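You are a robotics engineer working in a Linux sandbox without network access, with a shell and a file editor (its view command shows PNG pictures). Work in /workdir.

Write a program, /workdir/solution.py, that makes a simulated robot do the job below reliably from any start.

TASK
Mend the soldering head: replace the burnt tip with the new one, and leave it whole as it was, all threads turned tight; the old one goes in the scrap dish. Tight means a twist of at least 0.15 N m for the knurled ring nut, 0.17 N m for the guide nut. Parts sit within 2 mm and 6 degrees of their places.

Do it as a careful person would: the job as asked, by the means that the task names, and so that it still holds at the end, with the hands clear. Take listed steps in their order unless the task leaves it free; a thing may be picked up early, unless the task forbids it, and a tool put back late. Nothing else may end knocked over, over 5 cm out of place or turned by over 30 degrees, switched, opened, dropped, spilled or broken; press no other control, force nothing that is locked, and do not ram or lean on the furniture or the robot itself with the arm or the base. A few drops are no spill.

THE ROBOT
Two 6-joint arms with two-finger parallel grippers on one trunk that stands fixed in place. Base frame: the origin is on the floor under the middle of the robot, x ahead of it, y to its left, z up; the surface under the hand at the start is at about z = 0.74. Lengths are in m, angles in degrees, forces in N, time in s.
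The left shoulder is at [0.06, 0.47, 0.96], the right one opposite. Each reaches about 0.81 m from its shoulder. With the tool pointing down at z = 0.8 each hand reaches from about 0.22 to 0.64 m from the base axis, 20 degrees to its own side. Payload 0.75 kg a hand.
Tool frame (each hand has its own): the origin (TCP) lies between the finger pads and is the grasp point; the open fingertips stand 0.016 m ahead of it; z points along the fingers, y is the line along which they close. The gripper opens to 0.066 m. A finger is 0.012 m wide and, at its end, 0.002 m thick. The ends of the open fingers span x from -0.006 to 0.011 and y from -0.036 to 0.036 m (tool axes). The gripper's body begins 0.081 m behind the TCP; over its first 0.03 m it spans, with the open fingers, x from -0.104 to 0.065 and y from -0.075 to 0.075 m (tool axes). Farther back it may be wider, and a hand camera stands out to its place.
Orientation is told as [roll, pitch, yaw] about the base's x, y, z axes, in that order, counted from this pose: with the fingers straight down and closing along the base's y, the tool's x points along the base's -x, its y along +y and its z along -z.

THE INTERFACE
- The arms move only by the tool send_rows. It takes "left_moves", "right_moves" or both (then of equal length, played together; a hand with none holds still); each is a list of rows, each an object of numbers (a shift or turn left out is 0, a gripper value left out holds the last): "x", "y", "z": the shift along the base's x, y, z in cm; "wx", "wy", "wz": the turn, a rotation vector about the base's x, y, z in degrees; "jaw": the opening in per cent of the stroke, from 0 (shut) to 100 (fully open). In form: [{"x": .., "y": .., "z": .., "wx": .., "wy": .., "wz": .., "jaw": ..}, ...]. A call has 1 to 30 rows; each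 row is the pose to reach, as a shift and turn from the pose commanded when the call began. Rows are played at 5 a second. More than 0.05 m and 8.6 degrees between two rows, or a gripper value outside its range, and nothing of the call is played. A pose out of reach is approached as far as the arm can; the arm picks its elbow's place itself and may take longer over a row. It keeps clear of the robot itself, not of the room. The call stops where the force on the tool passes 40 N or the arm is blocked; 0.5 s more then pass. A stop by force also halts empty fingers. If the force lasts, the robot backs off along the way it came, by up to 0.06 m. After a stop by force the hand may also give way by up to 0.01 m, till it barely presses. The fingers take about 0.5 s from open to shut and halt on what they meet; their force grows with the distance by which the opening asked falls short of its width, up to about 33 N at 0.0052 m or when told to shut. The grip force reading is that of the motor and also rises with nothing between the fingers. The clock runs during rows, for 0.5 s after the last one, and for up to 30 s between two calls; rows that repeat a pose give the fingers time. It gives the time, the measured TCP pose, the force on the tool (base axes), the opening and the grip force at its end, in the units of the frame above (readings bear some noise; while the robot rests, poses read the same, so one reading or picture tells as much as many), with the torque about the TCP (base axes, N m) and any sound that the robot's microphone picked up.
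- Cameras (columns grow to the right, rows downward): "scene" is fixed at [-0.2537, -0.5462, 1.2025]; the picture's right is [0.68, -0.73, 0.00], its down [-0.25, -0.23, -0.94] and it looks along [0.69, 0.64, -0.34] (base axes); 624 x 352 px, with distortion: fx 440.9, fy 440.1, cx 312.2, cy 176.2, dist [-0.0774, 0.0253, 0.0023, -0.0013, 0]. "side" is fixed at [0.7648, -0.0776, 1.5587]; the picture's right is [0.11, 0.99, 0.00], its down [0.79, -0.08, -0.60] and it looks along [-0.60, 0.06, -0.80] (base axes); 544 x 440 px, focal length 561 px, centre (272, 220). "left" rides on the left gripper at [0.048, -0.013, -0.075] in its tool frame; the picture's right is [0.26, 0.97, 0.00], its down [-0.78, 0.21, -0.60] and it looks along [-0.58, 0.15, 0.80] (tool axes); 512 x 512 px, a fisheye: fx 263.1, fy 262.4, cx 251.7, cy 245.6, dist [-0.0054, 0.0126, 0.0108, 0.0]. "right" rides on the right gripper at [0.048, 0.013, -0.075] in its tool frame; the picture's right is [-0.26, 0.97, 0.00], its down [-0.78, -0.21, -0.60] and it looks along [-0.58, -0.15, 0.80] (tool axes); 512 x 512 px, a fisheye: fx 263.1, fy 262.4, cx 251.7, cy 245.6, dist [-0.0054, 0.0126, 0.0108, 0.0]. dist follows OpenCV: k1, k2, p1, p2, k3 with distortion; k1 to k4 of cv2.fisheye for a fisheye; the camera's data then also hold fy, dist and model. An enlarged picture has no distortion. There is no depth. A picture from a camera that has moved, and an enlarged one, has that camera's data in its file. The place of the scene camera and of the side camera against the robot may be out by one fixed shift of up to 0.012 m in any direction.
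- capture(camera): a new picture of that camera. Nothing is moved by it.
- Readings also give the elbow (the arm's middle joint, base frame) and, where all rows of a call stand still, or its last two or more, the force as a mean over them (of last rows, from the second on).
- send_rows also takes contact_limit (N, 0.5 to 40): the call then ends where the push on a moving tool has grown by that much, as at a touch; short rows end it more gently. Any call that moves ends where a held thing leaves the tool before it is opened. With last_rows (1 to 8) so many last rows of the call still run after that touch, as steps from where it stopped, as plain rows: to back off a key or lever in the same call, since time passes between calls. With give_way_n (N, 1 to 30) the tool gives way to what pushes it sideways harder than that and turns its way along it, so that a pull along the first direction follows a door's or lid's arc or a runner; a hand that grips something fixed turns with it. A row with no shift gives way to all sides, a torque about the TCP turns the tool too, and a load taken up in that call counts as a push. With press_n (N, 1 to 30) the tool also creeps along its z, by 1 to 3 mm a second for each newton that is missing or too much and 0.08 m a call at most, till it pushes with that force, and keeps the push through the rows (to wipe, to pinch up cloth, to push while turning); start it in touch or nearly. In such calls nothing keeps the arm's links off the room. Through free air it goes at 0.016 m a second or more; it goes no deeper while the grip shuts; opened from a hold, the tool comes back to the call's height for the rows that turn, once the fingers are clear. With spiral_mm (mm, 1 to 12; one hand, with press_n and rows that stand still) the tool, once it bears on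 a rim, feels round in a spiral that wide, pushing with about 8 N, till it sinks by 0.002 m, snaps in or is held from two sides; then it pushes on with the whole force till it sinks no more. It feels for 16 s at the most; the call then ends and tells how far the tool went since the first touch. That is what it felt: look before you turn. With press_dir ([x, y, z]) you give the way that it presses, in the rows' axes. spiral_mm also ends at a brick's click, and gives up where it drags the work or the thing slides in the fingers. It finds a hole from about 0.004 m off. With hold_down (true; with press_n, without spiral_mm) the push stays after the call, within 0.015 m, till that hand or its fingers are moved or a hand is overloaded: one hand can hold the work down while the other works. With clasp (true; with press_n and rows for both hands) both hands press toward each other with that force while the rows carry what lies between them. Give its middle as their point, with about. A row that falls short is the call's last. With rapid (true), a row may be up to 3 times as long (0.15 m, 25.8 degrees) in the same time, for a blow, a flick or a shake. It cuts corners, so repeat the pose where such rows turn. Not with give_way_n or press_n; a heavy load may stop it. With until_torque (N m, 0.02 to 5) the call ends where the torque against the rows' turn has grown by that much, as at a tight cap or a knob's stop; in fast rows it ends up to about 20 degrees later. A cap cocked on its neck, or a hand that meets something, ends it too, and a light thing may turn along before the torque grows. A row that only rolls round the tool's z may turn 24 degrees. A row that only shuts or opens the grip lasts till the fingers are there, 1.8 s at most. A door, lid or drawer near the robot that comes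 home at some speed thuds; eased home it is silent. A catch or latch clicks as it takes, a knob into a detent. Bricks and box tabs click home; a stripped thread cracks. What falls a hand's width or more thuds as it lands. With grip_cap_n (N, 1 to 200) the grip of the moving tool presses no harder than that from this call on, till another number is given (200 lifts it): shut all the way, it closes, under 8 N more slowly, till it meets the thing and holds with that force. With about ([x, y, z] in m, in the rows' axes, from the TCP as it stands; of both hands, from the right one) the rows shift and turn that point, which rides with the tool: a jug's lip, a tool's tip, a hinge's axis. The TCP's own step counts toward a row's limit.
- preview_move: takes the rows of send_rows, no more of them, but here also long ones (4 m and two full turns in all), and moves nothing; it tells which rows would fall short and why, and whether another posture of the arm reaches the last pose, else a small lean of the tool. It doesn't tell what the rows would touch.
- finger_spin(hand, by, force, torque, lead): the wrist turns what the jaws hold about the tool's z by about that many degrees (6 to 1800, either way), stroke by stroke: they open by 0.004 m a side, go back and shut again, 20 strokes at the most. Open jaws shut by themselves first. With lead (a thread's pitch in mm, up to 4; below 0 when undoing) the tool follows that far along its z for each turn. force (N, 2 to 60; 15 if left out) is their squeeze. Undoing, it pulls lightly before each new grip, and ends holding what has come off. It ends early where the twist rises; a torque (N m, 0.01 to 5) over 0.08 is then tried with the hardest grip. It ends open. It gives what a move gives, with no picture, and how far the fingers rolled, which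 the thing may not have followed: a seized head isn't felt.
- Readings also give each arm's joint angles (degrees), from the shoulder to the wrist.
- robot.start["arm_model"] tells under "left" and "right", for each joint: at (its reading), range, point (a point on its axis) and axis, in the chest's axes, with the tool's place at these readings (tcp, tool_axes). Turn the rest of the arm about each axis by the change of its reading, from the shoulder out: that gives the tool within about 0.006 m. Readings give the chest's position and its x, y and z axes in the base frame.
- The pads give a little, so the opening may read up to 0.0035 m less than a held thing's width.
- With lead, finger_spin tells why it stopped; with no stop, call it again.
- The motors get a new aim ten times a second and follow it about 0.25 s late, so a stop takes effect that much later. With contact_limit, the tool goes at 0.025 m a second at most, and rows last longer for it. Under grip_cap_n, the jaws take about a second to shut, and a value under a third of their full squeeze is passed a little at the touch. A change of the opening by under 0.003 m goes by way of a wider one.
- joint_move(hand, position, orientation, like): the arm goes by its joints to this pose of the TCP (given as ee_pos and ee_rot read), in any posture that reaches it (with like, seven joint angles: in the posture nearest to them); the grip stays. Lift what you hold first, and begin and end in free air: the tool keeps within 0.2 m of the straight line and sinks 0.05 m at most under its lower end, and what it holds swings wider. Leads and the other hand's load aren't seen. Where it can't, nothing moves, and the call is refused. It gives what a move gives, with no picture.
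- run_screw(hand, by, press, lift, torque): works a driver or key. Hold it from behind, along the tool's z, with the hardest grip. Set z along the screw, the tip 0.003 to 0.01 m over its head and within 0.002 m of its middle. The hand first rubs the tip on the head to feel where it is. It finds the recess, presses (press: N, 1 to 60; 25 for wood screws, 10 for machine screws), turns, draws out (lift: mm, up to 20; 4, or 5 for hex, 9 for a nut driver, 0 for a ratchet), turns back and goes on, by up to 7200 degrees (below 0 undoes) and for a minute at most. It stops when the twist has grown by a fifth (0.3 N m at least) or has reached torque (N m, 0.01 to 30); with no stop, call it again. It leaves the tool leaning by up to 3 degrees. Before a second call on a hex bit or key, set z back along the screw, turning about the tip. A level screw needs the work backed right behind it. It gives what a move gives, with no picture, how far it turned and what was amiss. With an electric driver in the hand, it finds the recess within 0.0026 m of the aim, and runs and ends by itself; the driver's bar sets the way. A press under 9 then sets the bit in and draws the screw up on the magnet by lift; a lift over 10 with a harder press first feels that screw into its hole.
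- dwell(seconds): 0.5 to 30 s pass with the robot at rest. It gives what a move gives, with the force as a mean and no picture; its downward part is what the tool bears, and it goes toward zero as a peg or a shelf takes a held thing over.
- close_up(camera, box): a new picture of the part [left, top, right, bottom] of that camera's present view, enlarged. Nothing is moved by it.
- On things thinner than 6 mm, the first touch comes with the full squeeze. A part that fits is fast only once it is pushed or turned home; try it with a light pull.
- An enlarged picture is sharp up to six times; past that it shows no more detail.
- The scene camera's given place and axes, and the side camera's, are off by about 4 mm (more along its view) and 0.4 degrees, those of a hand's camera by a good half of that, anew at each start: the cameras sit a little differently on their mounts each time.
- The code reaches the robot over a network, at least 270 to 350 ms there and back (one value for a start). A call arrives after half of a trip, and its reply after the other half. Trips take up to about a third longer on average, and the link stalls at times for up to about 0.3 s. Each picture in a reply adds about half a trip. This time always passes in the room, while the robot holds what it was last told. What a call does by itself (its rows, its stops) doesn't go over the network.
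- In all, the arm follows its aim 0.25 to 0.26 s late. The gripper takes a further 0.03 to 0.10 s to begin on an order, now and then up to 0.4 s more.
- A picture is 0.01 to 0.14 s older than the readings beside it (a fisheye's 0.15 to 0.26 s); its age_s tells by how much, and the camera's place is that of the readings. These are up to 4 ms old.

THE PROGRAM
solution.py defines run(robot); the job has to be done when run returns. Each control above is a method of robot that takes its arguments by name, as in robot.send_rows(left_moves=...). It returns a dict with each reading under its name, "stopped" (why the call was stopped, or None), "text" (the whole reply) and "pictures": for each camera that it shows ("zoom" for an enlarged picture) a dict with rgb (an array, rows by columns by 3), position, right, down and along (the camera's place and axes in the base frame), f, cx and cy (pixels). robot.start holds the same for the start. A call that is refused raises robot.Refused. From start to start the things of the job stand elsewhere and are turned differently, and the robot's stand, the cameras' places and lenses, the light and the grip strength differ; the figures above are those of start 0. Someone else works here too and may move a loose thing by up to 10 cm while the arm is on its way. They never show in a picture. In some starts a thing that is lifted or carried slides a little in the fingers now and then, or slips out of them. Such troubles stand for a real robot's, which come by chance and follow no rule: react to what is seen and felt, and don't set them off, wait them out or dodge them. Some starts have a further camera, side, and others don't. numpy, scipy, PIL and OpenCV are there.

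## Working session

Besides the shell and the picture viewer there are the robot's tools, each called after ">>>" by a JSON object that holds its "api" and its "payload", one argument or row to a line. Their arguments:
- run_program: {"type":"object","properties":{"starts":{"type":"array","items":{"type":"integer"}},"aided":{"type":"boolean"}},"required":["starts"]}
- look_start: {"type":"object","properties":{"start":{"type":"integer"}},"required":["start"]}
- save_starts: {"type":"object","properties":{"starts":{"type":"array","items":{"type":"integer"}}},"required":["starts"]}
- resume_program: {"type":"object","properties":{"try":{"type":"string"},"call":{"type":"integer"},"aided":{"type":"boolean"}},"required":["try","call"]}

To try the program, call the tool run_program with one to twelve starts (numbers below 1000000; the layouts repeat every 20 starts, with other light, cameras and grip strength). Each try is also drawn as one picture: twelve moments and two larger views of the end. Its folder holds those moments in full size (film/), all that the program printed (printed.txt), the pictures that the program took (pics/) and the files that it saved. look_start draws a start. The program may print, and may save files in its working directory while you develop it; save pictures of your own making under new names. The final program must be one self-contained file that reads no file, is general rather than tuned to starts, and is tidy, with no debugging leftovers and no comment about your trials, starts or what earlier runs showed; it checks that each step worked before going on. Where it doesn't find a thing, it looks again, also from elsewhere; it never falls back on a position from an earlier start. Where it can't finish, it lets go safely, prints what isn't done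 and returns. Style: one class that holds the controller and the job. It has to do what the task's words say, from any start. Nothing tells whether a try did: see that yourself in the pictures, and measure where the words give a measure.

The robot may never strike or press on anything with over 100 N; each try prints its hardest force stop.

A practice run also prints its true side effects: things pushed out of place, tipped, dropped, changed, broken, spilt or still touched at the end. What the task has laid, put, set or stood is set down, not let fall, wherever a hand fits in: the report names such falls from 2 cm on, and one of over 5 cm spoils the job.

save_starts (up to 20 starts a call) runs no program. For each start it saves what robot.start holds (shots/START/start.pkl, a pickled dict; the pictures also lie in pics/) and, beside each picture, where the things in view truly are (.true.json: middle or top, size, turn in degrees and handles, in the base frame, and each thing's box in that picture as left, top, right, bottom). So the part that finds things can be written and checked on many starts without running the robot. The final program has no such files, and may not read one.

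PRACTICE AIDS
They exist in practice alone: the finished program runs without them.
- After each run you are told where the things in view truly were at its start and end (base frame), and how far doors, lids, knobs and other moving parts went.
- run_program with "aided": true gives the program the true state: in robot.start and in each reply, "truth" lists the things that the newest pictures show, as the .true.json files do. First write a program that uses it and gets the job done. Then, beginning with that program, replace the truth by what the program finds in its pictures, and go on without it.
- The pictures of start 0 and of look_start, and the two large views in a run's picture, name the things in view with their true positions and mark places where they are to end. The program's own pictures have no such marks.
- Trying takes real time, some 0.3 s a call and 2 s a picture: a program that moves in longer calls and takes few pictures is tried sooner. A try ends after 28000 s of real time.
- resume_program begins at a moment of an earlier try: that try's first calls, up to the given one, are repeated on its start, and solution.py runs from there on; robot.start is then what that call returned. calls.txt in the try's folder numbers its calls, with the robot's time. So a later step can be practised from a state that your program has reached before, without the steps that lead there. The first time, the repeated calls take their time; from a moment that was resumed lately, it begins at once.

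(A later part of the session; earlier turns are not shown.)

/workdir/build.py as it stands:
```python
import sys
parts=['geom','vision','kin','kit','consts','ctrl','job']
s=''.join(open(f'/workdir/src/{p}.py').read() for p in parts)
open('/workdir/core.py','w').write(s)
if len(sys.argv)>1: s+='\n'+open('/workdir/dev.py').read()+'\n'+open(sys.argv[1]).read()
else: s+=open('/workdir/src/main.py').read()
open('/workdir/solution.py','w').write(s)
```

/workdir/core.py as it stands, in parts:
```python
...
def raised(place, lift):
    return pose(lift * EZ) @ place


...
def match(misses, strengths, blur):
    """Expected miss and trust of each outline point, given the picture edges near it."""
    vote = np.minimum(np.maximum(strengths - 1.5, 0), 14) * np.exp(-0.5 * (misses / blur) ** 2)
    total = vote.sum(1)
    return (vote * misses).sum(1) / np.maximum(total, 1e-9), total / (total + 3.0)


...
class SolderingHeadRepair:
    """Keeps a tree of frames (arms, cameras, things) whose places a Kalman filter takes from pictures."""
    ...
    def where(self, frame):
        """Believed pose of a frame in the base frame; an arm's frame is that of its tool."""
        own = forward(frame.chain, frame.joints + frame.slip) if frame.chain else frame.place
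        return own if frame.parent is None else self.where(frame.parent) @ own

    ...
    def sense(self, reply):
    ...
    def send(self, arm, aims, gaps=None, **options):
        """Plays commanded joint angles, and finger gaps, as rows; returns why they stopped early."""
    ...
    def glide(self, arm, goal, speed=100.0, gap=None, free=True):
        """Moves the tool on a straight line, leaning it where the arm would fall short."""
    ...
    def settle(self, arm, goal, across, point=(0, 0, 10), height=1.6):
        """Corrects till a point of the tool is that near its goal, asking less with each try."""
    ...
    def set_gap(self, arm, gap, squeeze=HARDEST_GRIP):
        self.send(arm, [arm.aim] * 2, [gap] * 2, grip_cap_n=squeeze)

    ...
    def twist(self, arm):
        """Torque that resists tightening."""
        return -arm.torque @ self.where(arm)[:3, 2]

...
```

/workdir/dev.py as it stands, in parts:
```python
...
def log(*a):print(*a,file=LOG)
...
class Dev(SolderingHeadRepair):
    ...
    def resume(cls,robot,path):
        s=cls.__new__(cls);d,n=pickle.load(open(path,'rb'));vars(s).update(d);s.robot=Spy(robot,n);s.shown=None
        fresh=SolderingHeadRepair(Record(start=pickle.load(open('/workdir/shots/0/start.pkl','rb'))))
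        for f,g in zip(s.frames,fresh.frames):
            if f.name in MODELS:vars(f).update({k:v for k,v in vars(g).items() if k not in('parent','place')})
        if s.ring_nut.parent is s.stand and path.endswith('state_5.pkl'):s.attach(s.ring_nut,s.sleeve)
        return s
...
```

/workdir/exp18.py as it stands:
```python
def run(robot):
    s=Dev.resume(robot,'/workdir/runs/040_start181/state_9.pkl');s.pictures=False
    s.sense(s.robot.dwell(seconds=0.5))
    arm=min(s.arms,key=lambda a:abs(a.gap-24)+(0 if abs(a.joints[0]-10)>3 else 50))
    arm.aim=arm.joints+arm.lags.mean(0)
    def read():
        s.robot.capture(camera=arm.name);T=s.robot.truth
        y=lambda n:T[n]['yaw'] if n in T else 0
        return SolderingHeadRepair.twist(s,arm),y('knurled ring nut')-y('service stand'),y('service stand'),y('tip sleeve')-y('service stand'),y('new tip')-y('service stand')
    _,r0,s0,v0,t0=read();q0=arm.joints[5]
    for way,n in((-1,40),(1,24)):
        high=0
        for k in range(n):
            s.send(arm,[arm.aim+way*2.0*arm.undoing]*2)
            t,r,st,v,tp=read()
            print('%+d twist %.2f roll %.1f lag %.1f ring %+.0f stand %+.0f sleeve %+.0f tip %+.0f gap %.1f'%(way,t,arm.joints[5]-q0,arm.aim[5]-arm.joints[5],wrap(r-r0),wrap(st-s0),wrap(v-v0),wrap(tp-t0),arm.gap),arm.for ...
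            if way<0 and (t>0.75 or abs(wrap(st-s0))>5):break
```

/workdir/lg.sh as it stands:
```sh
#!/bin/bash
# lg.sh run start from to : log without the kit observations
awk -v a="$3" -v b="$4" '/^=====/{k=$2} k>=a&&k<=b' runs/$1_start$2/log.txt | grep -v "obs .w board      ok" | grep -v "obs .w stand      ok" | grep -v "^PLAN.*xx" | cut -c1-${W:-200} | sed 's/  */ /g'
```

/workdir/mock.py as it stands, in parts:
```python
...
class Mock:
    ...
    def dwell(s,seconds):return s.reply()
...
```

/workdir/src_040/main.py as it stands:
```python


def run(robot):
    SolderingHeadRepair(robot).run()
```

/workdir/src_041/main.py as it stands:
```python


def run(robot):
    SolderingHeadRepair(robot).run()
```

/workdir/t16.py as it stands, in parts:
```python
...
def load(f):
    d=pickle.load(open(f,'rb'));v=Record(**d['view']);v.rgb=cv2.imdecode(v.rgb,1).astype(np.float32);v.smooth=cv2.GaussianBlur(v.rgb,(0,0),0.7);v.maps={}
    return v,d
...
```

>>> {"api": "resume_program", "payload": {
  "try": "043_start211",
  "call": 380,
  "aided": true
}}

```text
start 211: the program ran to its end; ended at 824 s after 130 calls; force stops 0; side effects: head ring is still touched; picture: runs/044_start211/film.png
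truly, at the start (base frame, m): new tip middle [0.5, -0.09, 0.778], turned -90.0 degrees; tip sleeve middle [0.45, 0.09, 0.852], turned -90.0 degrees; wire guide middle [0.45, 0.048, 0.878], turned -90.0 degrees; knurled ring nut middle [0.45, 0.09, 0.833], turned -90.0 degrees; guide nut middle [0.45, 0.02, 0.865], turned -90.0 degrees; burnt tip middle [0.45, 0.09, 0.862], turned -90.0 degrees; scrap dish top [0.405, -0.095, 0.752], turned -90.0 degrees; service stand middle [0.45, 0.09, 0.809], turned -90.0 degrees; brown kit board middle [0.45, 0.07, 0.751], turned -90.0 degrees; scrap dish middle [0.405, -0.095, 0.758], turned -90.0 degrees; soldering head leaflet middle [0.704, 0.074, 0.873], turned -83.0 degrees
truly, at the end (base frame, m): new tip middle [0.451, 0.087, 0.862], turned -77.0 degrees; tip sleeve middle [0.451, 0.087, 0.852], turned -106.0 degrees; wire guide middle [0.452, 0.266, 0.781], turned -90.0 degrees; knurled ring nut middle [0.451, 0.087, 0.833], turned 148.0 degrees; guide nut middle [0.393, 0.233, 0.758], turned -174.0 degrees; burnt tip middle [0.401, -0.089, 0.757], turned 53.0 degrees; scrap dish top [0.406, -0.096, 0.752], turned -90.0 degrees; service stand middle [0.451, 0.087, 0.809], turned -91.0 degrees; brown kit board middle [0.451, 0.069, 0.751], turned -90.0 degrees; scrap dish middle [0.406, -0.096, 0.758], turned -90.0 degrees; soldering head leaflet middle [0.704, 0.074, 0.873], turned -83.0 degrees
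+0 tip -1 gap 21.2 [-10.4   7.8   7. ]
-1 twist 0.27 roll -76.0 lag -2.0 ring -17 stand +0 sleeve +0 tip -1 gap 20.8 [-9.7  6.8  6.4]
-1 twist 0.30 roll -77.7 lag -2.3 ring -17 stand +0 sleeve +0 tip -1 gap 20.8 [-9.6  8.7  7.3]
+1 twist 0.07 roll -77.7 lag -0.2 ring -17 stand +0 sleeve +0 tip -1 gap 20.8 [-8.6  7.7  4.3]
+1 twist -0.22 roll -77.5 lag 1.5 ring -17 stand +0 sleeve +0 tip -1 gap 20.8 [-9.6  8.2  2.8]
+1 twist -0.01 roll -74.2 lag 0.2 ring -14 stand +0 sleeve +0 tip -1 gap 20.4 [-9.6  7.6  1.2]
+1 twist 0.02 roll -72.2 lag 0.2 ring -12 stand +0 sleeve +0 tip -1 gap 20.4 [-5.5  3.8  4.5]
+1 twist -0.03 roll -69.8 lag -0.2 ring -9 stand +0 sleeve +0 tip -1 gap 20.4 [-7.   4.3  4.7]
+1 twist -0.03 roll -68.1 lag 0.1 ring -8 stand +0 sleeve +0 tip -1 gap 20.4 [-6.7  4.4  4.3]
+1 twist -0.17 roll -67.0 lag 1.0 ring -7 stand +0 sleeve +0 tip -1 gap 20.4 [-6.9  6.2  1.1]
+1 twist -0.24 roll -65.4 lag 1.4 ring -6 stand +0 sleeve +0 tip -1 gap 20.4 [-7.8  7.6  1. ]
+1 twist -0.23 roll -63.3 lag 1.3 ring -5 stand +0 sleeve +0 tip -1 gap 20.4 [-5.1  3.4  2.4]
+1 twist -0.21 roll -61.3 lag 1.4 ring -3 stand +0 sleeve +0 tip -1 gap 20.4 [-9.5 10.9 -0.1]
+1 twist -0.23 roll -59.5 lag 1.5 ring -1 stand +0 sleeve +0 tip -1 gap 20.0 [-10.1   8.2  -0.9]
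+1 twist -0.24 roll -57.5 lag 1.5 ring +1 stand +0 sleeve +0 tip -1 gap 20.0 [-7.   4.8  0. ]
+1 twist -0.24 roll -55.4 lag 1.4 ring +3 stand +0 sleeve +0 tip -1 gap 20.0 [-7.6  4.9 -0.4]
+1 twist -0.18 roll -52.9 lag 0.9 ring +5 stand +0 sleeve +0 tip -1 gap 20.0 [-7.3  4.   0.1]
+1 twist -0.15 roll -50.8 lag 0.8 ring +7 stand +0 sleeve +0 tip -1 gap 20.0 [-4.9  3.2 -0.2]
+1 twist -0.10 roll -48.9 lag 0.9 ring +9 stand +0 sleeve +0 tip -1 gap 20.0 [-4.6  1.3 -0.3]
+1 twist -0.03 roll -46.2 lag 0.2 ring +12 stand +0 sleeve +0 tip -1 gap 20.0 [-2.5  0.1  1.8]
+1 twist -0.02 roll -44.5 lag 0.5 ring +13 stand +0 sleeve +0 tip -1 gap 20.0 [-7.2  5.5  0.4]
+1 twist -0.06 roll -42.5 lag 0.5 ring +15 stand +0 sleeve +0 tip -1 gap 20.0 [-6.2  3.5  0.1]
+1 twist -0.06 roll -40.4 lag 0.4 ring +17 stand +0 sleeve +0 tip -1 gap 20.0 [-8.1  6.4 -0.2]
+1 twist -0.00 roll -38.3 lag 0.3 ring +19 stand +0 sleeve +0 tip -1 gap 20.0 [-8.5  7.9  0.3]
+1 twist -0.01 roll -36.0 lag 0.0 ring +22 stand +0 sleeve +0 tip -1 gap 20.0 [ 0.6 -3.6  4.6]
+1 twist -0.04 roll -34.6 lag 0.6 ring +23 stand +0 sleeve +0 tip -1 gap 20.0 [-6.7  3.6  0.4]
+1 twist -0.07 roll -32.7 lag 0.7 ring +25 stand +0 sleeve +0 tip -1 gap 20.0 [-1.5 -0.3 -0.5]
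```

```bash
cd /workdir; cat runs/044_start211/printed.txt
```

```text
-1 twist 0.10 roll -1.1 lag -0.9 ring +0 stand +0 sleeve +0 tip +0 gap 24.4 [-2.4  3.   0.8]
-1 twist 0.03 roll -3.6 lag -0.4 ring +0 stand +0 sleeve +0 tip +0 gap 24.4 [-1.4  2.2  0.2]
-1 twist 0.12 roll -5.2 lag -0.8 ring +0 stand +0 sleeve +0 tip +0 gap 24.0 [-1.1  2.6 -0.9]
-1 twist 0.25 roll -6.7 lag -1.3 ring +0 stand +0 sleeve +0 tip +0 gap 24.0 [-1.8  2.2 -0.4]
-1 twist 0.23 roll -8.6 lag -1.4 ring -2 stand +0 sleeve +0 tip +0 gap 24.0 [-2.   1.9 -0.8]
-1 twist 0.27 roll -10.3 lag -1.7 ring -3 stand +0 sleeve +0 tip +0 gap 24.0 [-1.5  2.9 -0.6]
-1 twist 0.32 roll -12.3 lag -1.7 ring -5 stand +0 sleeve +0 tip +0 gap 24.0 [-2.7  1.3  0.1]
-1 twist 0.32 roll -14.0 lag -2.0 ring -6 stand +0 sleeve +0 tip +0 gap 24.0 [-1.8  1.7 -0.2]
-1 twist 0.03 roll -17.7 lag -0.3 ring -10 stand +0 sleeve +0 tip +0 gap 24.0 [-1.3  0.5  1. ]
-1 twist 0.01 roll -19.6 lag -0.3 ring -12 stand +0 sleeve +0 tip +0 gap 24.0 [ 3.7 -3.9  0.4]
-1 twist 0.02 roll -21.6 lag -0.4 ring -14 stand +0 sleeve +0 tip +0 gap 24.0 [ 1.7 -0.6  0.3]
-1 twist -0.01 roll -23.6 lag -0.4 ring -16 stand +0 sleeve +0 tip +0 gap 24.0 [ 1.5 -2.9  0.7]
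-1 twist 0.30 roll -24.1 lag -1.9 ring -16 stand +0 sleeve +0 tip +0 gap 24.0 [ 1.6 -2.3 -0.1]
-1 twist 0.46 roll -25.3 lag -2.6 ring -16 stand +0 sleeve +0 tip +0 gap 24.0 [-2.1  2.1 -0.6]
-1 twist 0.53 roll -27.0 lag -3.0 ring -16 stand +0 sleeve +0 tip +0 gap 24.0 [-0.7  1.1  0.3]
-1 twist 0.56 roll -28.3 lag -3.7 ring -16 stand +0 sleeve +0 tip +0 gap 24.0 [ 5.1 -4.9  2.4]
-1 twist 0.50 roll -31.0 lag -3.0 ring -16 stand +0 sleeve +0 tip +0 gap 24.4 [ 0.2 -0.6 -0.5]
-1 twist 0.46 roll -33.0 lag -2.9 ring -16 stand +0 sleeve +0 tip +0 gap 24.8 [ 3.  -4.3  3.6]
-1 twist 0.46 roll -35.3 lag -2.7 ring -16 stand +0 sleeve +0 tip +0 gap 24.8 [ 1.7 -4.1  3. ]
-1 twist 0.43 roll -37.2 lag -2.8 ring -16 stand +0 sleeve +0 tip +0 gap 24.8 [-1.2  0.2  0.7]
-1 twist 0.38 roll -39.4 lag -2.6 ring -16 stand +0 sleeve +0 tip +0 gap 24.8 [-3.6  1.   0.4]
-1 twist 0.12 roll -43.2 lag -0.8 ring -16 stand +0 sleeve +0 tip +0 gap 24.8 [-2.3  1.1  1.3]
-1 twist 0.25 roll -44.5 lag -1.5 ring -16 stand +0 sleeve +0 tip +0 gap 24.4 [-2.7  1.8 -0.4]
-1 twist 0.16 roll -47.0 lag -1.0 ring -16 stand +0 sleeve +0 tip +0 gap 24.0 [-6.4  4.8  0. ]
-1 twist 0.17 roll -48.6 lag -1.3 ring -16 stand +0 sleeve +0 tip +0 gap 24.0 [-5.4  5.2 -0.7]
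-1 twist 0.22 roll -50.2 lag -1.8 ring -16 stand +0 sleeve +0 tip +0 gap 24.0 [-5.9  5.3 -0.1]
-1 twist 0.28 roll -52.1 lag -1.9 ring -16 stand +0 sleeve +0 tip +0 gap 24.0 [-7.4  7.2  0.1]
-1 twist 0.32 roll -53.7 lag -2.3 ring -16 stand +0 sleeve +0 tip +0 gap 23.6 [-1.5  0.   4.9]
-1 twist 0.39 roll -55.4 lag -2.6 ring -16 stand +0 sleeve +0 tip +0 gap 24.0 [-7.1  4.1  2.8]
-1 twist 0.39 roll -57.2 lag -2.8 ring -16 stand +0 sleeve +0 tip +0 gap 24.0 [-5.6  4.   3.4]
-1 twist 0.37 roll -59.1 lag -2.8 ring -16 stand +0 sleeve +0 tip +0 gap 24.0 [-5.5  4.3  4.5]
-1 twist 0.20 roll -62.3 lag -1.6 ring -16 stand +0 sleeve +0 tip +0 gap 23.2 [-6.6  4.7  3.1]
-1 twist 0.45 roll -62.5 lag -3.5 ring -16 stand +0 sleeve +0 tip +0 gap 23.2 [-9.   8.   0.7]
-1 twist 0.69 roll -63.6 lag -4.4 ring -16 stand +0 sleeve +0 tip +0 gap 23.2 [-9.2  6.7  2. ]
-1 twist 0.33 roll -67.5 lag -2.5 ring -17 stand +0 sleeve +0 tip +0 gap 22.4 [-8.2  6.4  2.3]
-1 twist 0.11 roll -70.7 lag -1.3 ring -17 stand +0 sleeve +0 tip -1 gap 21.6 [-4.1  3.7  8.5]
-1 twist 0.18 roll -72.5 lag -1.5 ring -17 stand +0 sleeve +0 tip -1 gap 21.2 [-6.2  3.9  8. ]
-1 twist 0.24 roll -73.9 lag -2.1 ring -17 stand +0 sleeve +0 tip -1 gap 21.2 [-10.4   7.8   7. ]
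-1 twist 0.27 roll -76.0 lag -2.0 ring -17 stand +0 sleeve +0 tip -1 gap 20.8 [-9.7  6.8  6.4]
-1 twist 0.30 roll -77.7 lag -2.3 ring -17 stand +0 sleeve +0 tip -1 gap 20.8 [-9.6  8.7  7.3]
+1 twist 0.07 roll -77.7 lag -0.2 ring -17 stand +0 sleeve +0 tip -1 gap 20.8 [-8.6  7.7  4.3]
+1 twist -0.22 roll -77.5 lag 1.5 ring -17 stand +0 sleeve +0 tip -1 gap 20.8 [-9.6  8.2  2.8]
+1 twist -0.01 roll -74.2 lag 0.2 ring -14 stand +0 sleeve +0 tip -1 gap 20.4 [-9.6  7.6  1.2]
+1 twist 0.02 roll -72.2 lag 0.2 ring -12 stand +0 sleeve +0 tip -1 gap 20.4 [-5.5  3.8  4.5]
+1 twist -0.03 roll -69.8 lag -0.2 ring -9 stand +0 sleeve +0 tip -1 gap 20.4 [-7.   4.3  4.7]
+1 twist -0.03 roll -68.1 lag 0.1 ring -8 stand +0 sleeve +0 tip -1 gap 20.4 [-6.7  4.4  4.3]
+1 twist -0.17 roll -67.0 lag 1.0 ring -7 stand +0 sleeve +0 tip -1 gap 20.4 [-6.9  6.2  1.1]
+1 twist -0.24 roll -65.4 lag 1.4 ring -6 stand +0 sleeve +0 tip -1 gap 20.4 [-7.8  7.6  1. ]
+1 twist -0.23 roll -63.3 lag 1.3 ring -5 stand +0 sleeve +0 tip -1 gap 20.4 [-5.1  3.4  2.4]
+1 twist -0.21 roll -61.3 lag 1.4 ring -3 stand +0 sleeve +0 tip -1 gap 20.4 [-9.5 10.9 -0.1]
+1 twist -0.23 roll -59.5 lag 1.5 ring -1 stand +0 sleeve +0 tip -1 gap 20.0 [-10.1   8.2  -0.9]
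+1 twist -0.24 roll -57.5 lag 1.5 ring +1 stand +0 sleeve +0 tip -1 gap 20.0 [-7.   4.8  0. ]
+1 twist -0.24 roll -55.4 lag 1.4 ring +3 stand +0 sleeve +0 tip -1 gap 20.0 [-7.6  4.9 -0.4]
+1 twist -0.18 roll -52.9 lag 0.9 ring +5 stand +0 sleeve +0 tip -1 gap 20.0 [-7.3  4.   0.1]
+1 twist -0.15 roll -50.8 lag 0.8 ring +7 stand +0 sleeve +0 tip -1 gap 20.0 [-4.9  3.2 -0.2]
+1 twist -0.10 roll -48.9 lag 0.9 ring +9 stand +0 sleeve +0 tip -1 gap 20.0 [-4.6  1.3 -0.3]
+1 twist -0.03 roll -46.2 lag 0.2 ring +12 stand +0 sleeve +0 tip -1 gap 20.0 [-2.5  0.1  1.8]
+1 twist -0.02 roll -44.5 lag 0.5 ring +13 stand +0 sleeve +0 tip -1 gap 20.0 [-7.2  5.5  0.4]
+1 twist -0.06 roll -42.5 lag 0.5 ring +15 stand +0 sleeve +0 tip -1 gap 20.0 [-6.2  3.5  0.1]
+1 twist -0.06 roll -40.4 lag 0.4 ring +17 stand +0 sleeve +0 tip -1 gap 20.0 [-8.1  6.4 -0.2]
+1 twist -0.00 roll -38.3 lag 0.3 ring +19 stand +0 sleeve +0 tip -1 gap 20.0 [-8.5  7.9  0.3]
+1 twist -0.01 roll -36.0 lag 0.0 ring +22 stand +0 sleeve +0 tip -1 gap 20.0 [ 0.6 -3.6  4.6]
+1 twist -0.04 roll -34.6 lag 0.6 ring +23 stand +0 sleeve +0 tip -1 gap 20.0 [-6.7  3.6  0.4]
+1 twist -0.07 roll -32.7 lag 0.7 ring +25 stand +0 sleeve +0 tip -1 gap 20.0 [-1.5 -0.3 -0.5]
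```

```bash
cd /workdir; grep -h "SOUND" runs/044_start211/log.txt runs/043_start*/log.txt runs/040_start*/log.txt | sort | uniq -c | sort -rn | head; cat > t35.py <<'EOF'
import glob,pickle,re,sys
wrap=lambda a:(a+180)%360-180
for d in sorted(glob.glob('runs/040_start*')+glob.glob('runs/043_start*')+glob.glob('runs/039_start*')):
    marks={}
    k=0;T={9:[],12:[]}
    for l in open(d+'/log.txt'):
        m=re.match(r'MARK (\d+) (\d+)',l)
        if m:marks.setdefault(int(m[1]),[]).append(int(m[2]))
        if l.startswith('====='):k=int(l.split()[1])
        if ' twist ' in l and k in T and 'roll' in l:T[k].append(l.split()[2][:-1])
    vs=sorted(glob.glob(d+'/v0*.pkl'))
    if not vs or 10 not in marks: continue
    def truth(n):
        f=[v for v in vs if int(v[-8:-4])>n][0]
        return pickle.load(open(f,'rb'))['truth']
    seq=[]
    for v in vs:
        n=int(v[-8:-4])
        if marks[9][0]-3<n<marks[10][-1]+12:
            t=pickle.load(open(v,'rb'))['truth']
            r=t['knurled ring nut']
            seq.append((n,r['n'],round(wrap(r['yaw']-t['service stand']['yaw'])),round(r['centre'][2]*1000)))
    print(d[5:],marks[9],marks[10],seq[0],seq[2],'->',seq[-1],'diff',wrap(seq[-1][2]-seq[2][2]),' '.join(T[9][-6:]))
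EOF
python t35.py
```

```text
039_start122 [270] [316] (268, 269, -175, 837) (273, 275, -175, 837) -> (322, 330, -170, 833) diff 5 0.03 0.05 0.20 0.27 0.31
039_start123 [270] [320] (268, 269, -159, 837) (273, 275, -159, 837) -> (327, 335, -156, 833) diff 3 0.09 0.23 0.12 0.27 0.23 0.31
039_start128 [279] [335] (277, 278, -145, 837) (282, 284, -145, 837) -> (341, 349, -156, 833) diff -11 0.11 0.33 0.06 0.01 0.06 0.49
039_start130 [363] [412] (361, 362, -117, 837) (366, 368, -117, 837) -> (418, 437, -119, 833) diff -2 0.15 0.22 0.28 0.29 0.25 0.36
039_start134 [267] [319] (265, 266, -122, 837) (270, 272, -122, 837) -> (326, 335, 179, 833) diff -59 0.08 0.01 0.01 0.11 0.25 0.51
039_start135 [286] [336] (284, 285, -146, 837) (289, 291, -146, 837) -> (343, 352, -162, 833) diff -16 0.05 0.04 0.05 0.26 0.37
039_start137 [271] [327] (269, 270, -153, 837) (274, 276, -153, 837) -> (333, 340, -154, 833) diff -1 0.25 0.13 0.03 0.25 0.29 0.30
039_start139 [274] [319] (272, 273, -136, 837) (277, 279, -136, 837) -> (326, 333, -133, 833) diff 3 0.05 0.05 0.28 0.28 0.36
039_start141 [330] [378] (328, 329, -166, 837) (333, 335, -166, 837) -> (384, 392, -165, 833) diff 1 0.06 0.06 0.27 0.31 0.31
039_start151 [303] [348] (301, 302, -139, 837) (306, 308, -139, 837) -> (355, 363, -134, 833) diff 5 0.00 0.04 0.07 0.28 0.30
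039_start171 [270] [318] (268, 269, -140, 837) (273, 275, -140, 837) -> (325, 333, -136, 833) diff 4 0.02 0.05 0.27 0.30 0.31
040_start126 [261] [307] (259, 260, -144, 837) (264, 266, -144, 837) -> (314, 321, -143, 833) diff 1 0.04 0.08 0.24 0.30 0.28
040_start130 [272] [317] (270, 271, -164, 837) (275, 277, -164, 837) -> (323, 334, -166, 833) diff -2 0.05 0.07 0.23 0.30 0.27 0.30
040_start135 [277] [328] (275, 276, -148, 837) (280, 282, -148, 837) -> (335, 344, -150, 833) diff -2 0.16 0.20 0.25 0.28 0.29 0.50
040_start180 [268] [309] (266, 267, -139, 837) (271, 273, -139, 837) -> (315, 323, -134, 833) diff 5 0.02 0.08 0.24 0.34
040_start181 [415] [463] (413, 414, -171, 837) (418, 420, -171, 837) -> (469, 484, -174, 833) diff -3 0.05 0.04 0.27 0.02 0.31
040_start182 [310] [353] (308, 309, -149, 837) (313, 315, -149, 837) -> (359, 369, -150, 833) diff -1 0.18 0.22 0.23 0.26 0.29 0.41
040_start183 [283] [337] (281, 282, -141, 837) (286, 288, -141, 837) -> (344, 353, -155, 833) diff -14 0.01 0.01 0.09 0.22 0.29 0.28
040_start184 [318] [366] (316, 317, -153, 837) (321, 323, -153, 837) -> (372, 380, -154, 833) diff -1 0.16 0.15 0.21 0.20 0.30 0.31
040_start185 [284] [331] (282, 283, -140, 837) (287, 289, -140, 837) -> (337, 344, -142, 833) diff -2 0.03 0.21 0.25 0.24 0.28 0.42
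040_start186 [273] [318] (271, 272, -140, 837) (276, 278, -140, 837) -> (325, 336, -142, 833) diff -2 0.03 0.23 0.02 0.04 0.31 0.50
040_start187 [259] [307] (257, 258, -143, 837) (262, 264, -143, 837) -> (314, 322, -147, 833) diff -4 0.03 0.24 0.27 0.07 0.21 0.54
040_start188 [253] [309] (251, 252, -155, 837) (256, 258, -155, 837) -> (315, 322, -157, 833) diff -2 0.02 0.15 0.22 0.27 0.26 0.33
```

```bash
cd /workdir; ls -l --time-style=full-iso runs/044_start211 exp18.py solution.py | head -20; sed -n 375,392p runs/044_start211/calls.txt | cut -c1-200; cat runs/044_start211/log.txt | head
```

```text
-rw-r--r-- 1 agent agent  1049 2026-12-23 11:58:23.261547156 +0000 exp18.py
-rw-r--r-- 1 agent agent 98047 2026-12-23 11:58:23.279523528 +0000 solution.py

runs/044_start211:
total 1280
-rw-r--r-- 1 agent agent   10668 1970-01-01 00:00:00.000000000 +0000 calls.txt
drwxr-xr-x 2 agent agent    4096 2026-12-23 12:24:20.873612853 +0000 film
-rw-r--r-- 1 agent agent 1180394 1970-01-01 00:00:00.000000000 +0000 film.png
-rw-r--r-- 1 agent agent       0 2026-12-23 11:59:39.417550368 +0000 log.txt
drwxr-xr-x 2 agent agent    4096 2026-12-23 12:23:22.176373621 +0000 pics
-rw-r--r-- 1 agent agent    6062 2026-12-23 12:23:22.197610379 +0000 printed.txt
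-rw-r--r-- 1 agent agent   98047 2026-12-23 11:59:37.814209589 +0000 solution.py
375 708.3 s send_rows
376 709.9 s send_rows
377 710.9 s send_rows
378 711.9 s send_rows
379 712.9 s send_rows
380 714.4 s send_rows
381 715.7 s dwell
382 716.1 s capture
383 717.5 s send_rows
384 717.8 s capture
385 719.1 s send_rows
386 719.4 s capture
387 720.7 s send_rows
388 721.0 s capture
389 722.4 s send_rows
390 722.7 s capture
391 724.2 s send_rows
392 724.5 s capture
```

```bash
cd /workdir; for r in "040 180" "040 183" "040 187"; do set -- $r; echo "== $r"; W=120 ./lg.sh $1 $2 12 12 | grep -E "twist|gap |STOP|MARK|guide nut" | grep -v "glide\|sweep" | cut -c1-150 | tail -16; done
```

```text
== 040 180
 419 twist 0.030 roll 3.2 aim 4.0
 421 gap r tcp [ 1.98 -75.06 880.35] z [-0.08 -0.42] hd 125.2 gap 22.7 F [-1.1 -1.9 0.8] M [-0.02 -0.03 0.05] q 
 422 twist 0.031 roll 3.4 aim 4.0
 424 gap r tcp [ 2.28 -75.17 880.35] z [-0.08 -0.41] hd 125.5 gap 22.7 F [-0.8 -1.1 0.4] M [-0.13 0.12 0.03] q 
 425 twist 0.111 roll 3.3 aim 4.0
 427 gap r tcp [ 2.68 -75.27 880.44] z [ 0. -0.36] hd 125.5 gap 22.7 F [-1.6 -2.6 -0.7] M [ 0.07 -0.17 0.04] q 
 STOP 428 send_rows stopped in row 3 (right hand): the torque grew by the amount asked; the commanded pose is now the m
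 432 obs rz guide nut ok ag 0.59 n 447 sur 2.8 [-0.01 0.21 -2.21 -0.14 -0.02 0.04] 0.1s [ 3.37 -74.54 863.44] z [0.
 436 gap r tcp [ 3.58 -75.97 878.93] z [ 0.02 -0.5 ] hd 125.8 gap 23.8 F [0.3 0.6 0.5] M [-0.14 0.01 0.02] q [ 5
 437 twist 0.213 roll -64.3 aim -62.7
 438 twist 0.189 roll -59.9 aim -58.7
 439 twist 0.161 roll -55.8 aim -54.7
 440 twist 0.050 roll -51.1 aim -50.7
 441 twist 0.219 roll -48.0 aim -46.7
 442 twist 0.268 roll -44.6 aim -42.7
 443 twist 0.340 roll -41.1 aim -38.7
== 040 183
 457 twist -0.018 roll -77.4 aim -77.7
 459 gap l tcp [ -4.54 -73.28 879.02] z [-0.47 -0.16] hd -55.6 gap 23.8 F [ 2.5 -2. -0.3] M [0.01 0.25 0. ] q [ 4
 STOP 460 send_rows stopped in row 5 (left hand): the torque grew by the amount asked; the commanded pose is now the me
 464 obs lz guide nut ok ag 0.66 n 463 sur 0.4 [-0.03 0.03 -0.05 -0.07 0.09 -0.01] 0.1s [ -4.61 -73.71 865.56] z [0.
 466 gap l tcp [ -4.49 -73.59 879.17] z [0.15 0.02] hd -55.5 gap 23.8 F [-0.7 0.2 0.6] M [ 0.11 0.12 -0.01] q [ 
 467 twist 0.109 roll -9.9 aim -11.0
 468 twist 0.139 roll -13.5 aim -15.0
 469 twist 0.190 roll -17.3 aim -19.0
 470 twist 0.260 roll -21.3 aim -23.0
 471 twist 0.250 roll -25.1 aim -27.0
 472 twist 0.250 roll -29.4 aim -31.0
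 473 twist 0.180 roll -33.8 aim -35.0
 474 twist -0.010 roll -38.9 aim -39.0
 475 twist 0.120 roll -42.4 aim -43.0
 476 twist 0.160 roll -45.6 aim -47.0
 477 twist 0.371 roll -48.6 aim -51.0
== 040 187
 400 twist 0.040 roll -78.1 aim -78.9
 402 gap l tcp [ -5.31 -71.79 879.03] z [0.02 0.03] hd -56.5 gap 23.0 F [ 1.4 -0.2 -0.6] M [-0.13 0.13 -0.03] q [4
 403 twist 0.050 roll -78.7 aim -78.9
 405 gap l tcp [ -4.9 -72.18 878.93] z [ 0.07 -0.05] hd -56.5 gap 22.8 F [ 3.1 -3.7 -0.4] M [-0.03 0.19 0.04] q 
 406 twist 0.050 roll -78.6 aim -78.9
 408 gap l tcp [ -5.11 -72.19 879.13] z [0.02 0.03] hd -56.6 gap 22.8 F [ 1.2 -1.4 -0.1] M [ 0.01 0.18 -0.03] q [4
 409 twist 0.020 roll -78.2 aim -78.9
 411 gap l tcp [ -4.69 -72.66 879.21] z [ 0.21 -0.08] hd -56.5 gap 23.2 F [ 2.9 -3. 0. ] M [0.12 0.01 0.05] q [48
 412 twist 0.020 roll -78.2 aim -78.9
 415 obs lz guide nut ok ag 0.61 n 458 sur 0.8 [-0.13 -0.01 0.29 -0.01 0.19 0. ] 0.1s [ -5.09 -72. 865.89] z [ 0
 416 gap l tcp [ -5.44 -71.8 879.14] z [-0.02 0.05] hd -56.3 gap 23.2 F [ 0.1 -0.8 0.6] M [-0.11 0.09 0.05] q 
 STOP 417 send_rows stopped in row 4 (left hand): the torque grew by the amount asked; the commanded pose is now the me
 421 obs lz guide nut ok ag 0.62 n 454 sur 0.8 [-0.1 0.02 0.02 -0.06 0.23 -0.02] 0.1s [ -5.2 -71.91 865.72] z [ 0
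 425 gap l tcp [ -5.27 -71.54 879.4 ] z [-0.06 0.11] hd -56.4 gap 22.8 F [-0.1 0. 0.7] M [-0.02 0.12 -0.02] q 
 426 twist 0.320 roll -10.5 aim -12.7
 427 twist 0.380 roll -14.4 aim -16.7
```

```bash
cd /workdir; cat > t36.py <<'EOF'
import glob,pickle,re,sys
wrap=lambda a:(a+180)%360-180
rows=[]
for d in sorted(glob.glob('runs/03[4-9]_start*')+glob.glob('runs/04[03]_start*')):
    marks={}
    k=0;T={9:[],12:[]}
    try:L=open(d+'/log.txt').readlines()
    except: continue
    for l in L:
        m=re.match(r'MARK (\d+) (\d+)',l)
        if m:marks.setdefault(int(m[1]),[]).append(int(m[2]))
        if l.startswith('====='):k=int(l.split()[1])
        if ' twist ' in l and k in T and 'roll' in l:T[k].append(l.split()[2][:-1])
    vs=sorted(glob.glob(d+'/v0*.pkl'))
    if not vs or 10 not in marks or 9 not in marks: continue
    a=[v for v in vs if int(v[-8:-4])>marks[9][0]][0]
    b=[v for v in vs if int(v[-8:-4])>marks[10][-1]]
    if not b: continue
    ta=pickle.load(open(a,'rb'))['truth'];t=pickle.load(open(b[1],'rb'))['truth']
    if 'knurled ring nut' not in t: continue
    y=lambda n,t=t:t[n]['yaw']-t['service stand']['yaw']
    r,s,p=y('knurled ring nut'),y('tip sleeve'),y('new tip')
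    rows.append('%-13s diff %4d  r%%30 %2d s%%30 %2d p%%30 %2d  r-s %2d r-p %2d s-p %2d | r %4d s %4d p %4d ds %4d | '%(d[5:],wrap(r-y('knurled ring nut',ta)),r%30,s%30,p%30,(r-s)%30,(r-p)%30,(s-p)%30,wrap(r),wrap(s),wrap(p),wrap(s-y('tip sleeve',ta)))+' '.join(T[9][-8:]))
print('\n'.join(rows))
EOF
python t36.py
```

```text
034_start82   diff  -11  r%30 24 s%30 16 p%30 15  r-s  8 r-p  9 s-p  1 | r  174 s  -14 p   15 ds   -1 | 0.04 0.06 -0.00 0.10 0.12 0.18 0.32 0.32
034_start84   diff -155  r%30 12 s%30 21 p%30 16  r-s 21 r-p 26 s-p  5 | r   12 s  171 p   16 ds -175 | 0.08 0.04 0.06 0.36 0.26
034_start88   diff   -2  r%30 21 s%30 23 p%30 15  r-s 28 r-p  6 s-p  8 | r  171 s   -7 p   15 ds    0 | 0.08 0.12 0.30 0.25 0.22 0.06 0.18 0.32
034_start89   diff    0  r%30  7 s%30  6 p%30 12  r-s  1 r-p 25 s-p 24 | r -143 s    6 p   12 ds   -1 | 0.07 0.06 0.23 0.24 0.32 0.30
034_start94   diff    1  r%30  7 s%30  0 p%30 15  r-s  7 r-p 22 s-p 15 | r -143 s    0 p   15 ds   -1 | 0.00 0.01 0.28 0.25 0.30
034_start96   diff   -3  r%30 16 s%30 16 p%30 12  r-s  0 r-p  4 s-p  4 | r -164 s  -14 p   12 ds   -1 | 0.04 0.02 0.24 0.28 0.27 0.35
036_start100  diff   -1  r%30 11 s%30 28 p%30 16  r-s 13 r-p 25 s-p 12 | r -169 s   -2 p   16 ds    0 | 0.02 0.01 0.03 0.28 0.48
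036_start102  diff    0  r%30 11 s%30  7 p%30 15  r-s  4 r-p 26 s-p 22 | r -169 s    7 p   15 ds    0 | 0.01 0.08 0.25 0.26 0.33
036_start103  diff  -59  r%30 12 s%30  4 p%30  0  r-s  8 r-p 12 s-p  4 | r  132 s  -26 p    0 ds   -1 | 0.05 0.07 0.08 0.10 0.03 0.25 0.31 0.34
036_start105  diff   -2  r%30 11 s%30  7 p%30 15  r-s  4 r-p 26 s-p 22 | r -169 s    7 p   15 ds    1 | 0.06 0.05 0.27 0.29 0.32
036_start107  diff   -3  r%30  2 s%30  4 p%30  0  r-s 28 r-p  2 s-p  4 | r -148 s    4 p    0 ds   -1 | 0.04 0.01 0.05 -0.00 0.01 0.05 0.48 0.47
036_start109  diff   -1  r%30 18 s%30  6 p%30 15  r-s 12 r-p  3 s-p 21 | r -162 s    6 p   15 ds    0 | 0.11 0.00 0.32 0.40
036_start112  diff  -57  r%30  5 s%30  5 p%30 15  r-s  0 r-p 20 s-p 20 | r  155 s    5 p   15 ds    0 | 0.00 0.06 0.09 0.27 0.27 0.31
036_start113  diff  -14  r%30 14 s%30  3 p%30 15  r-s 11 r-p 29 s-p 18 | r -166 s    3 p   15 ds    0 | 0.03 0.04 0.03 0.28 0.28 0.34
036_start116  diff   -1  r%30 18 s%30 13 p%30 16  r-s  5 r-p  2 s-p 27 | r -162 s  -17 p   16 ds    0 | 0.01 0.10 0.01 0.27 0.34
036_start118  diff    1  r%30  0 s%30 16 p%30 15  r-s 14 r-p 15 s-p  1 | r -180 s  -14 p   15 ds    1 | 0.05 0.12 0.15 0.24 0.27 0.30 0.32
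039_start122  diff    5  r%30 10 s%30  4 p%30 13  r-s  6 r-p 27 s-p 21 | r -170 s    4 p   13 ds    0 | 0.03 0.05 0.20 0.27 0.31
039_start123  diff    3  r%30 24 s%30 15 p%30  1  r-s  9 r-p 23 s-p 14 | r -156 s  -15 p    1 ds    0 | 0.04 0.06 0.09 0.23 0.12 0.27 0.23 0.31
039_start128  diff  -11  r%30 24 s%30  4 p%30 13  r-s 20 r-p 11 s-p 21 | r -156 s    4 p   13 ds    0 | 0.04 0.14 0.11 0.33 0.06 0.01 0.06 0.49
039_start130  diff   -2  r%30  1 s%30 10 p%30 16  r-s 21 r-p 15 s-p 24 | r -119 s  -20 p   16 ds    1 | 0.11 -0.00 0.15 0.22 0.28 0.29 0.25 0.36
039_start134  diff  -59  r%30 29 s%30  3 p%30  3  r-s 26 r-p 26 s-p  0 | r  179 s    3 p    3 ds   -1 | 0.08 0.01 0.01 0.11 0.25 0.51
039_start135  diff  -16  r%30 18 s%30 28 p%30 15  r-s 20 r-p  3 s-p 13 | r -162 s   -2 p   15 ds    0 | 0.05 0.04 0.05 0.26 0.37
039_start137  diff   -1  r%30 26 s%30  5 p%30 15  r-s 21 r-p 11 s-p 20 | r -154 s    5 p   15 ds    0 | 0.02 0.03 0.25 0.13 0.03 0.25 0.29 0.30
039_start139  diff    3  r%30 17 s%30 24 p%30  0  r-s 23 r-p 17 s-p 24 | r -133 s   24 p    0 ds    0 | 0.05 0.05 0.28 0.28 0.36
039_start141  diff    1  r%30 15 s%30  8 p%30 15  r-s  7 r-p  0 s-p 23 | r -165 s    8 p   15 ds    0 | 0.06 0.06 0.27 0.31 0.31
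039_start151  diff    5  r%30 16 s%30  4 p%30 15  r-s 12 r-p  1 s-p 19 | r -134 s    4 p   15 ds    0 | 0.00 0.04 0.07 0.28 0.30
039_start171  diff    4  r%30 14 s%30  6 p%30 15  r-s  8 r-p 29 s-p 21 | r -136 s    6 p   15 ds    0 | 0.02 0.05 0.27 0.30 0.31
040_start126  diff    1  r%30  7 s%30  5 p%30 23  r-s  2 r-p 14 s-p 12 | r -143 s    5 p   23 ds    0 | 0.04 0.08 0.24 0.30 0.28
040_start130  diff   -2  r%30 14 s%30 26 p%30 14  r-s 18 r-p  0 s-p 12 | r -166 s   -4 p   14 ds    0 | 0.05 0.07 0.23 0.30 0.27 0.30
040_start135  diff   -2  r%30  0 s%30  2 p%30 15  r-s 28 r-p 15 s-p 17 | r -150 s    2 p   15 ds   -1 | -0.00 -0.02 0.16 0.20 0.25 0.28 0.29 0.50
040_start180  diff    5  r%30 16 s%30 27 p%30 15  r-s 19 r-p  1 s-p 12 | r -134 s   -3 p   15 ds    0 | 0.02 0.08 0.24 0.34
040_start181  diff   -3  r%30  6 s%30  3 p%30 15  r-s  3 r-p 21 s-p 18 | r -174 s  -27 p   15 ds    0 | 0.05 0.04 0.27 0.02 0.31
040_start182  diff   -1  r%30  0 s%30 25 p%30 16  r-s  5 r-p 14 s-p  9 | r -150 s   -5 p   16 ds    0 | 0.08 0.16 0.18 0.22 0.23 0.26 0.29 0.41
040_start183  diff  -14  r%30 25 s%30  3 p%30  0  r-s 22 r-p 25 s-p  3 | r -155 s    3 p    0 ds   -1 | -0.01 0.00 0.01 0.01 0.09 0.22 0.29 0.28
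040_start184  diff   -1  r%30 26 s%30  9 p%30 15  r-s 17 r-p 11 s-p 24 | r -154 s    9 p   15 ds    0 | 0.04 0.00 0.16 0.15 0.21 0.20 0.30 0.31
040_start185  diff   -2  r%30  8 s%30  5 p%30 16  r-s  3 r-p 22 s-p 19 | r -142 s    5 p   16 ds    0 | 0.05 0.03 0.21 0.25 0.24 0.28 0.42
040_start186  diff   -2  r%30  8 s%30  4 p%30  1  r-s  4 r-p  7 s-p  3 | r -142 s    4 p    1 ds    0 | 0.00 0.03 0.23 0.02 0.04 0.31 0.50
040_start187  diff   -4  r%30  3 s%30  0 p%30  0  r-s  3 r-p  3 s-p  0 | r -147 s    0 p    0 ds    0 | 0.05 0.03 0.24 0.27 0.07 0.21 0.54
040_start188  diff   -2  r%30 23 s%30  6 p%30 16  r-s 17 r-p  7 s-p 20 | r -157 s    6 p   16 ds    0 | 0.03 0.20 0.02 0.15 0.22 0.27 0.26 0.33
```

```bash
cd /workdir; cat > exp19.py <<'EOF'
def run(robot):
    s=Dev.resume(robot,'/workdir/runs/043_start211/state_9.pkl');s.pictures=False
    s.sense(s.robot.dwell(seconds=0.5))
    arm=s.arms[0]
    arm.aim=arm.joints+arm.lags.mean(0);arm.aim_known=True
    nut=s.ring_nut
    def read():
        s.robot.capture(camera=arm.name);T=s.robot.truth
        y=lambda n:T[n]['yaw']-T['service stand']['yaw']
        return SolderingHeadRepair.twist(s,arm),y('knurled ring nut'),y('tip sleeve'),y('new tip')
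    r0=read()[1]-12
    def curve(way,n,tag):
        out=[]
        for k in range(n):
            s.send(arm,[arm.aim+way*2.5*arm.undoing]*2)
            t,r,v,p=read();out.append('%+d:%.2f'%(wrap(r-r0),-way*t))
            if way<0 and t>0.42:break
        print(tag,'fwd' if way<0 else 'back','sleeve',wrap(v),'tip',wrap(p),'ring',wrap(r),' '.join(out),flush=True)
    def regrip():
        s.set_gap(arm,34);s.set_gap(arm,0)
    curve(-1,16,'first');regrip();curve(1,18,'first');curve(-1,24,'again')
    for turn in (15,8):
        regrip()
        s.send(arm,[arm.aim+a*arm.undoing for a in (5,20,40,60,60)])
        s.set_gap(arm,34);here=s.where(arm)
        s.glide(arm,raised(here,22),40);s.set_gap(arm,0,11)
        s.send(arm,[arm.aim+a*arm.undoing for a in (turn/2,turn,turn)]);s.set_gap(arm,34)
        s.glide(arm,here,40);s.settle(arm,here,0.6);s.set_gap(arm,0)
        s.send(arm,[arm.aim-a*arm.undoing for a in (10,20,20)])
        curve(-1,26,'turned %d'%turn)
    regrip();curve(1,18,'last')
EOF
python build.py exp19.py
```

```text
(no output)
```

>>> {"api": "resume_program", "payload": {
  "try": "043_start211",
  "call": 380,
  "aided": true
}}

```text
start 211: the program ran to its end; ended at 927 s after 227 calls; force stops 0; side effects: head ring is still touched; picture: runs/045_start211/film.png
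truly, at the start (base frame, m): new tip middle [0.5, -0.09, 0.778], turned -90.0 degrees; tip sleeve middle [0.45, 0.09, 0.852], turned -90.0 degrees; wire guide middle [0.45, 0.048, 0.878], turned -90.0 degrees; knurled ring nut middle [0.45, 0.09, 0.833], turned -90.0 degrees; guide nut middle [0.45, 0.02, 0.865], turned -90.0 degrees; burnt tip middle [0.45, 0.09, 0.862], turned -90.0 degrees; scrap dish top [0.405, -0.095, 0.752], turned -90.0 degrees; service stand middle [0.45, 0.09, 0.809], turned -90.0 degrees; brown kit board middle [0.45, 0.07, 0.751], turned -90.0 degrees; scrap dish middle [0.405, -0.095, 0.758], turned -90.0 degrees; soldering head leaflet middle [0.704, 0.074, 0.873], turned -83.0 degrees
truly, at the end (base frame, m): new tip middle [0.449, 0.088, 0.862], turned -74.0 degrees; tip sleeve middle [0.449, 0.088, 0.852], turned -83.0 degrees; wire guide middle [0.451, 0.267, 0.781], turned -90.0 degrees; knurled ring nut middle [0.449, 0.088, 0.833], turned 146.0 degrees; guide nut middle [0.392, 0.233, 0.758], turned -174.0 degrees; burnt tip middle [0.4, -0.089, 0.757], turned 53.0 degrees; scrap dish top [0.406, -0.095, 0.752], turned -90.0 degrees; service stand middle [0.449, 0.088, 0.809], turned -91.0 degrees; brown kit board middle [0.45, 0.069, 0.751], turned -90.0 degrees; scrap dish middle [0.406, -0.095, 0.758], turned -90.0 degrees; soldering head leaflet middle [0.704, 0.074, 0.873], turned -83.0 degrees
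first fwd sleeve -15.0 tip 15.0 ring -162.0 +12:0.08 +12:0.00 +12:0.16 +10:0.25 +8:0.24 +6:0.28 +2:0.08 +0:0.05 -3:0.01 -4:0.15 -4:0.37 -4:0.50
first back sleeve -15.0 tip 15.0 ring -124.0 -4:0.02 -4:0.11 -4:0.25 -1:0.02 +1:0.05 +4:0.03 +5:0.22 +7:0.32 +10:0.26 +12:0.24 +15:0.17 +18:0.16 +21:0.07 +23:0.12 +26:0.03 +29:0.05 +31:0.02 +34:0.04
again fwd sleeve -15.0 tip 15.0 ring -162.0 +32:0.07 +29:0.04 +27:0.07 +25:0.03 +22:0.11 +20:0.14 +18:0.17 +16:0.17 +13:0.24 +11:0.24 +9:0.27 +6:0.25 +2:0.07 +0:0.00 -2:0.04 -4:0.25 -4:0.39 -4:0.44
turned 15 fwd sleeve 0.0 tip 15.0 ring -159.0 +28:0.08 +26:0.10 +23:0.11 +21:0.14 +19:0.16 +17:0.18 +14:0.21 +12:0.24 +9:0.28 +7:0.29 +5:0.30 +2:0.33 +0:0.32 -1:0.39 -1:0.51
turned 8 fwd sleeve 8.0 tip 17.0 ring -159.0 +30:0.05 +28:0.06 +25:0.09 +23:0.06 +20:0.06 +18:0.10 +16:0.21 +13:0.19 +11:0.27 +9:0.28 +7:0.29 +5:0.34 +2:0.31 +0:0.32 -1:0.42 -1:0.50
last back sleeve 8.0 tip 17.0 ring -123.0 -1:0.02 -1:0.14 -1:0.17 -1:0.30 +1:0.29 +4:0.29 +6:0.32 +8:0.23 +11:0.23 +15:0.09 +17:0.15 +20:0.05 +23:0.02 +25:0.02 +28:0.02 +30:0.03 +33:0.01 +35:0.01
```

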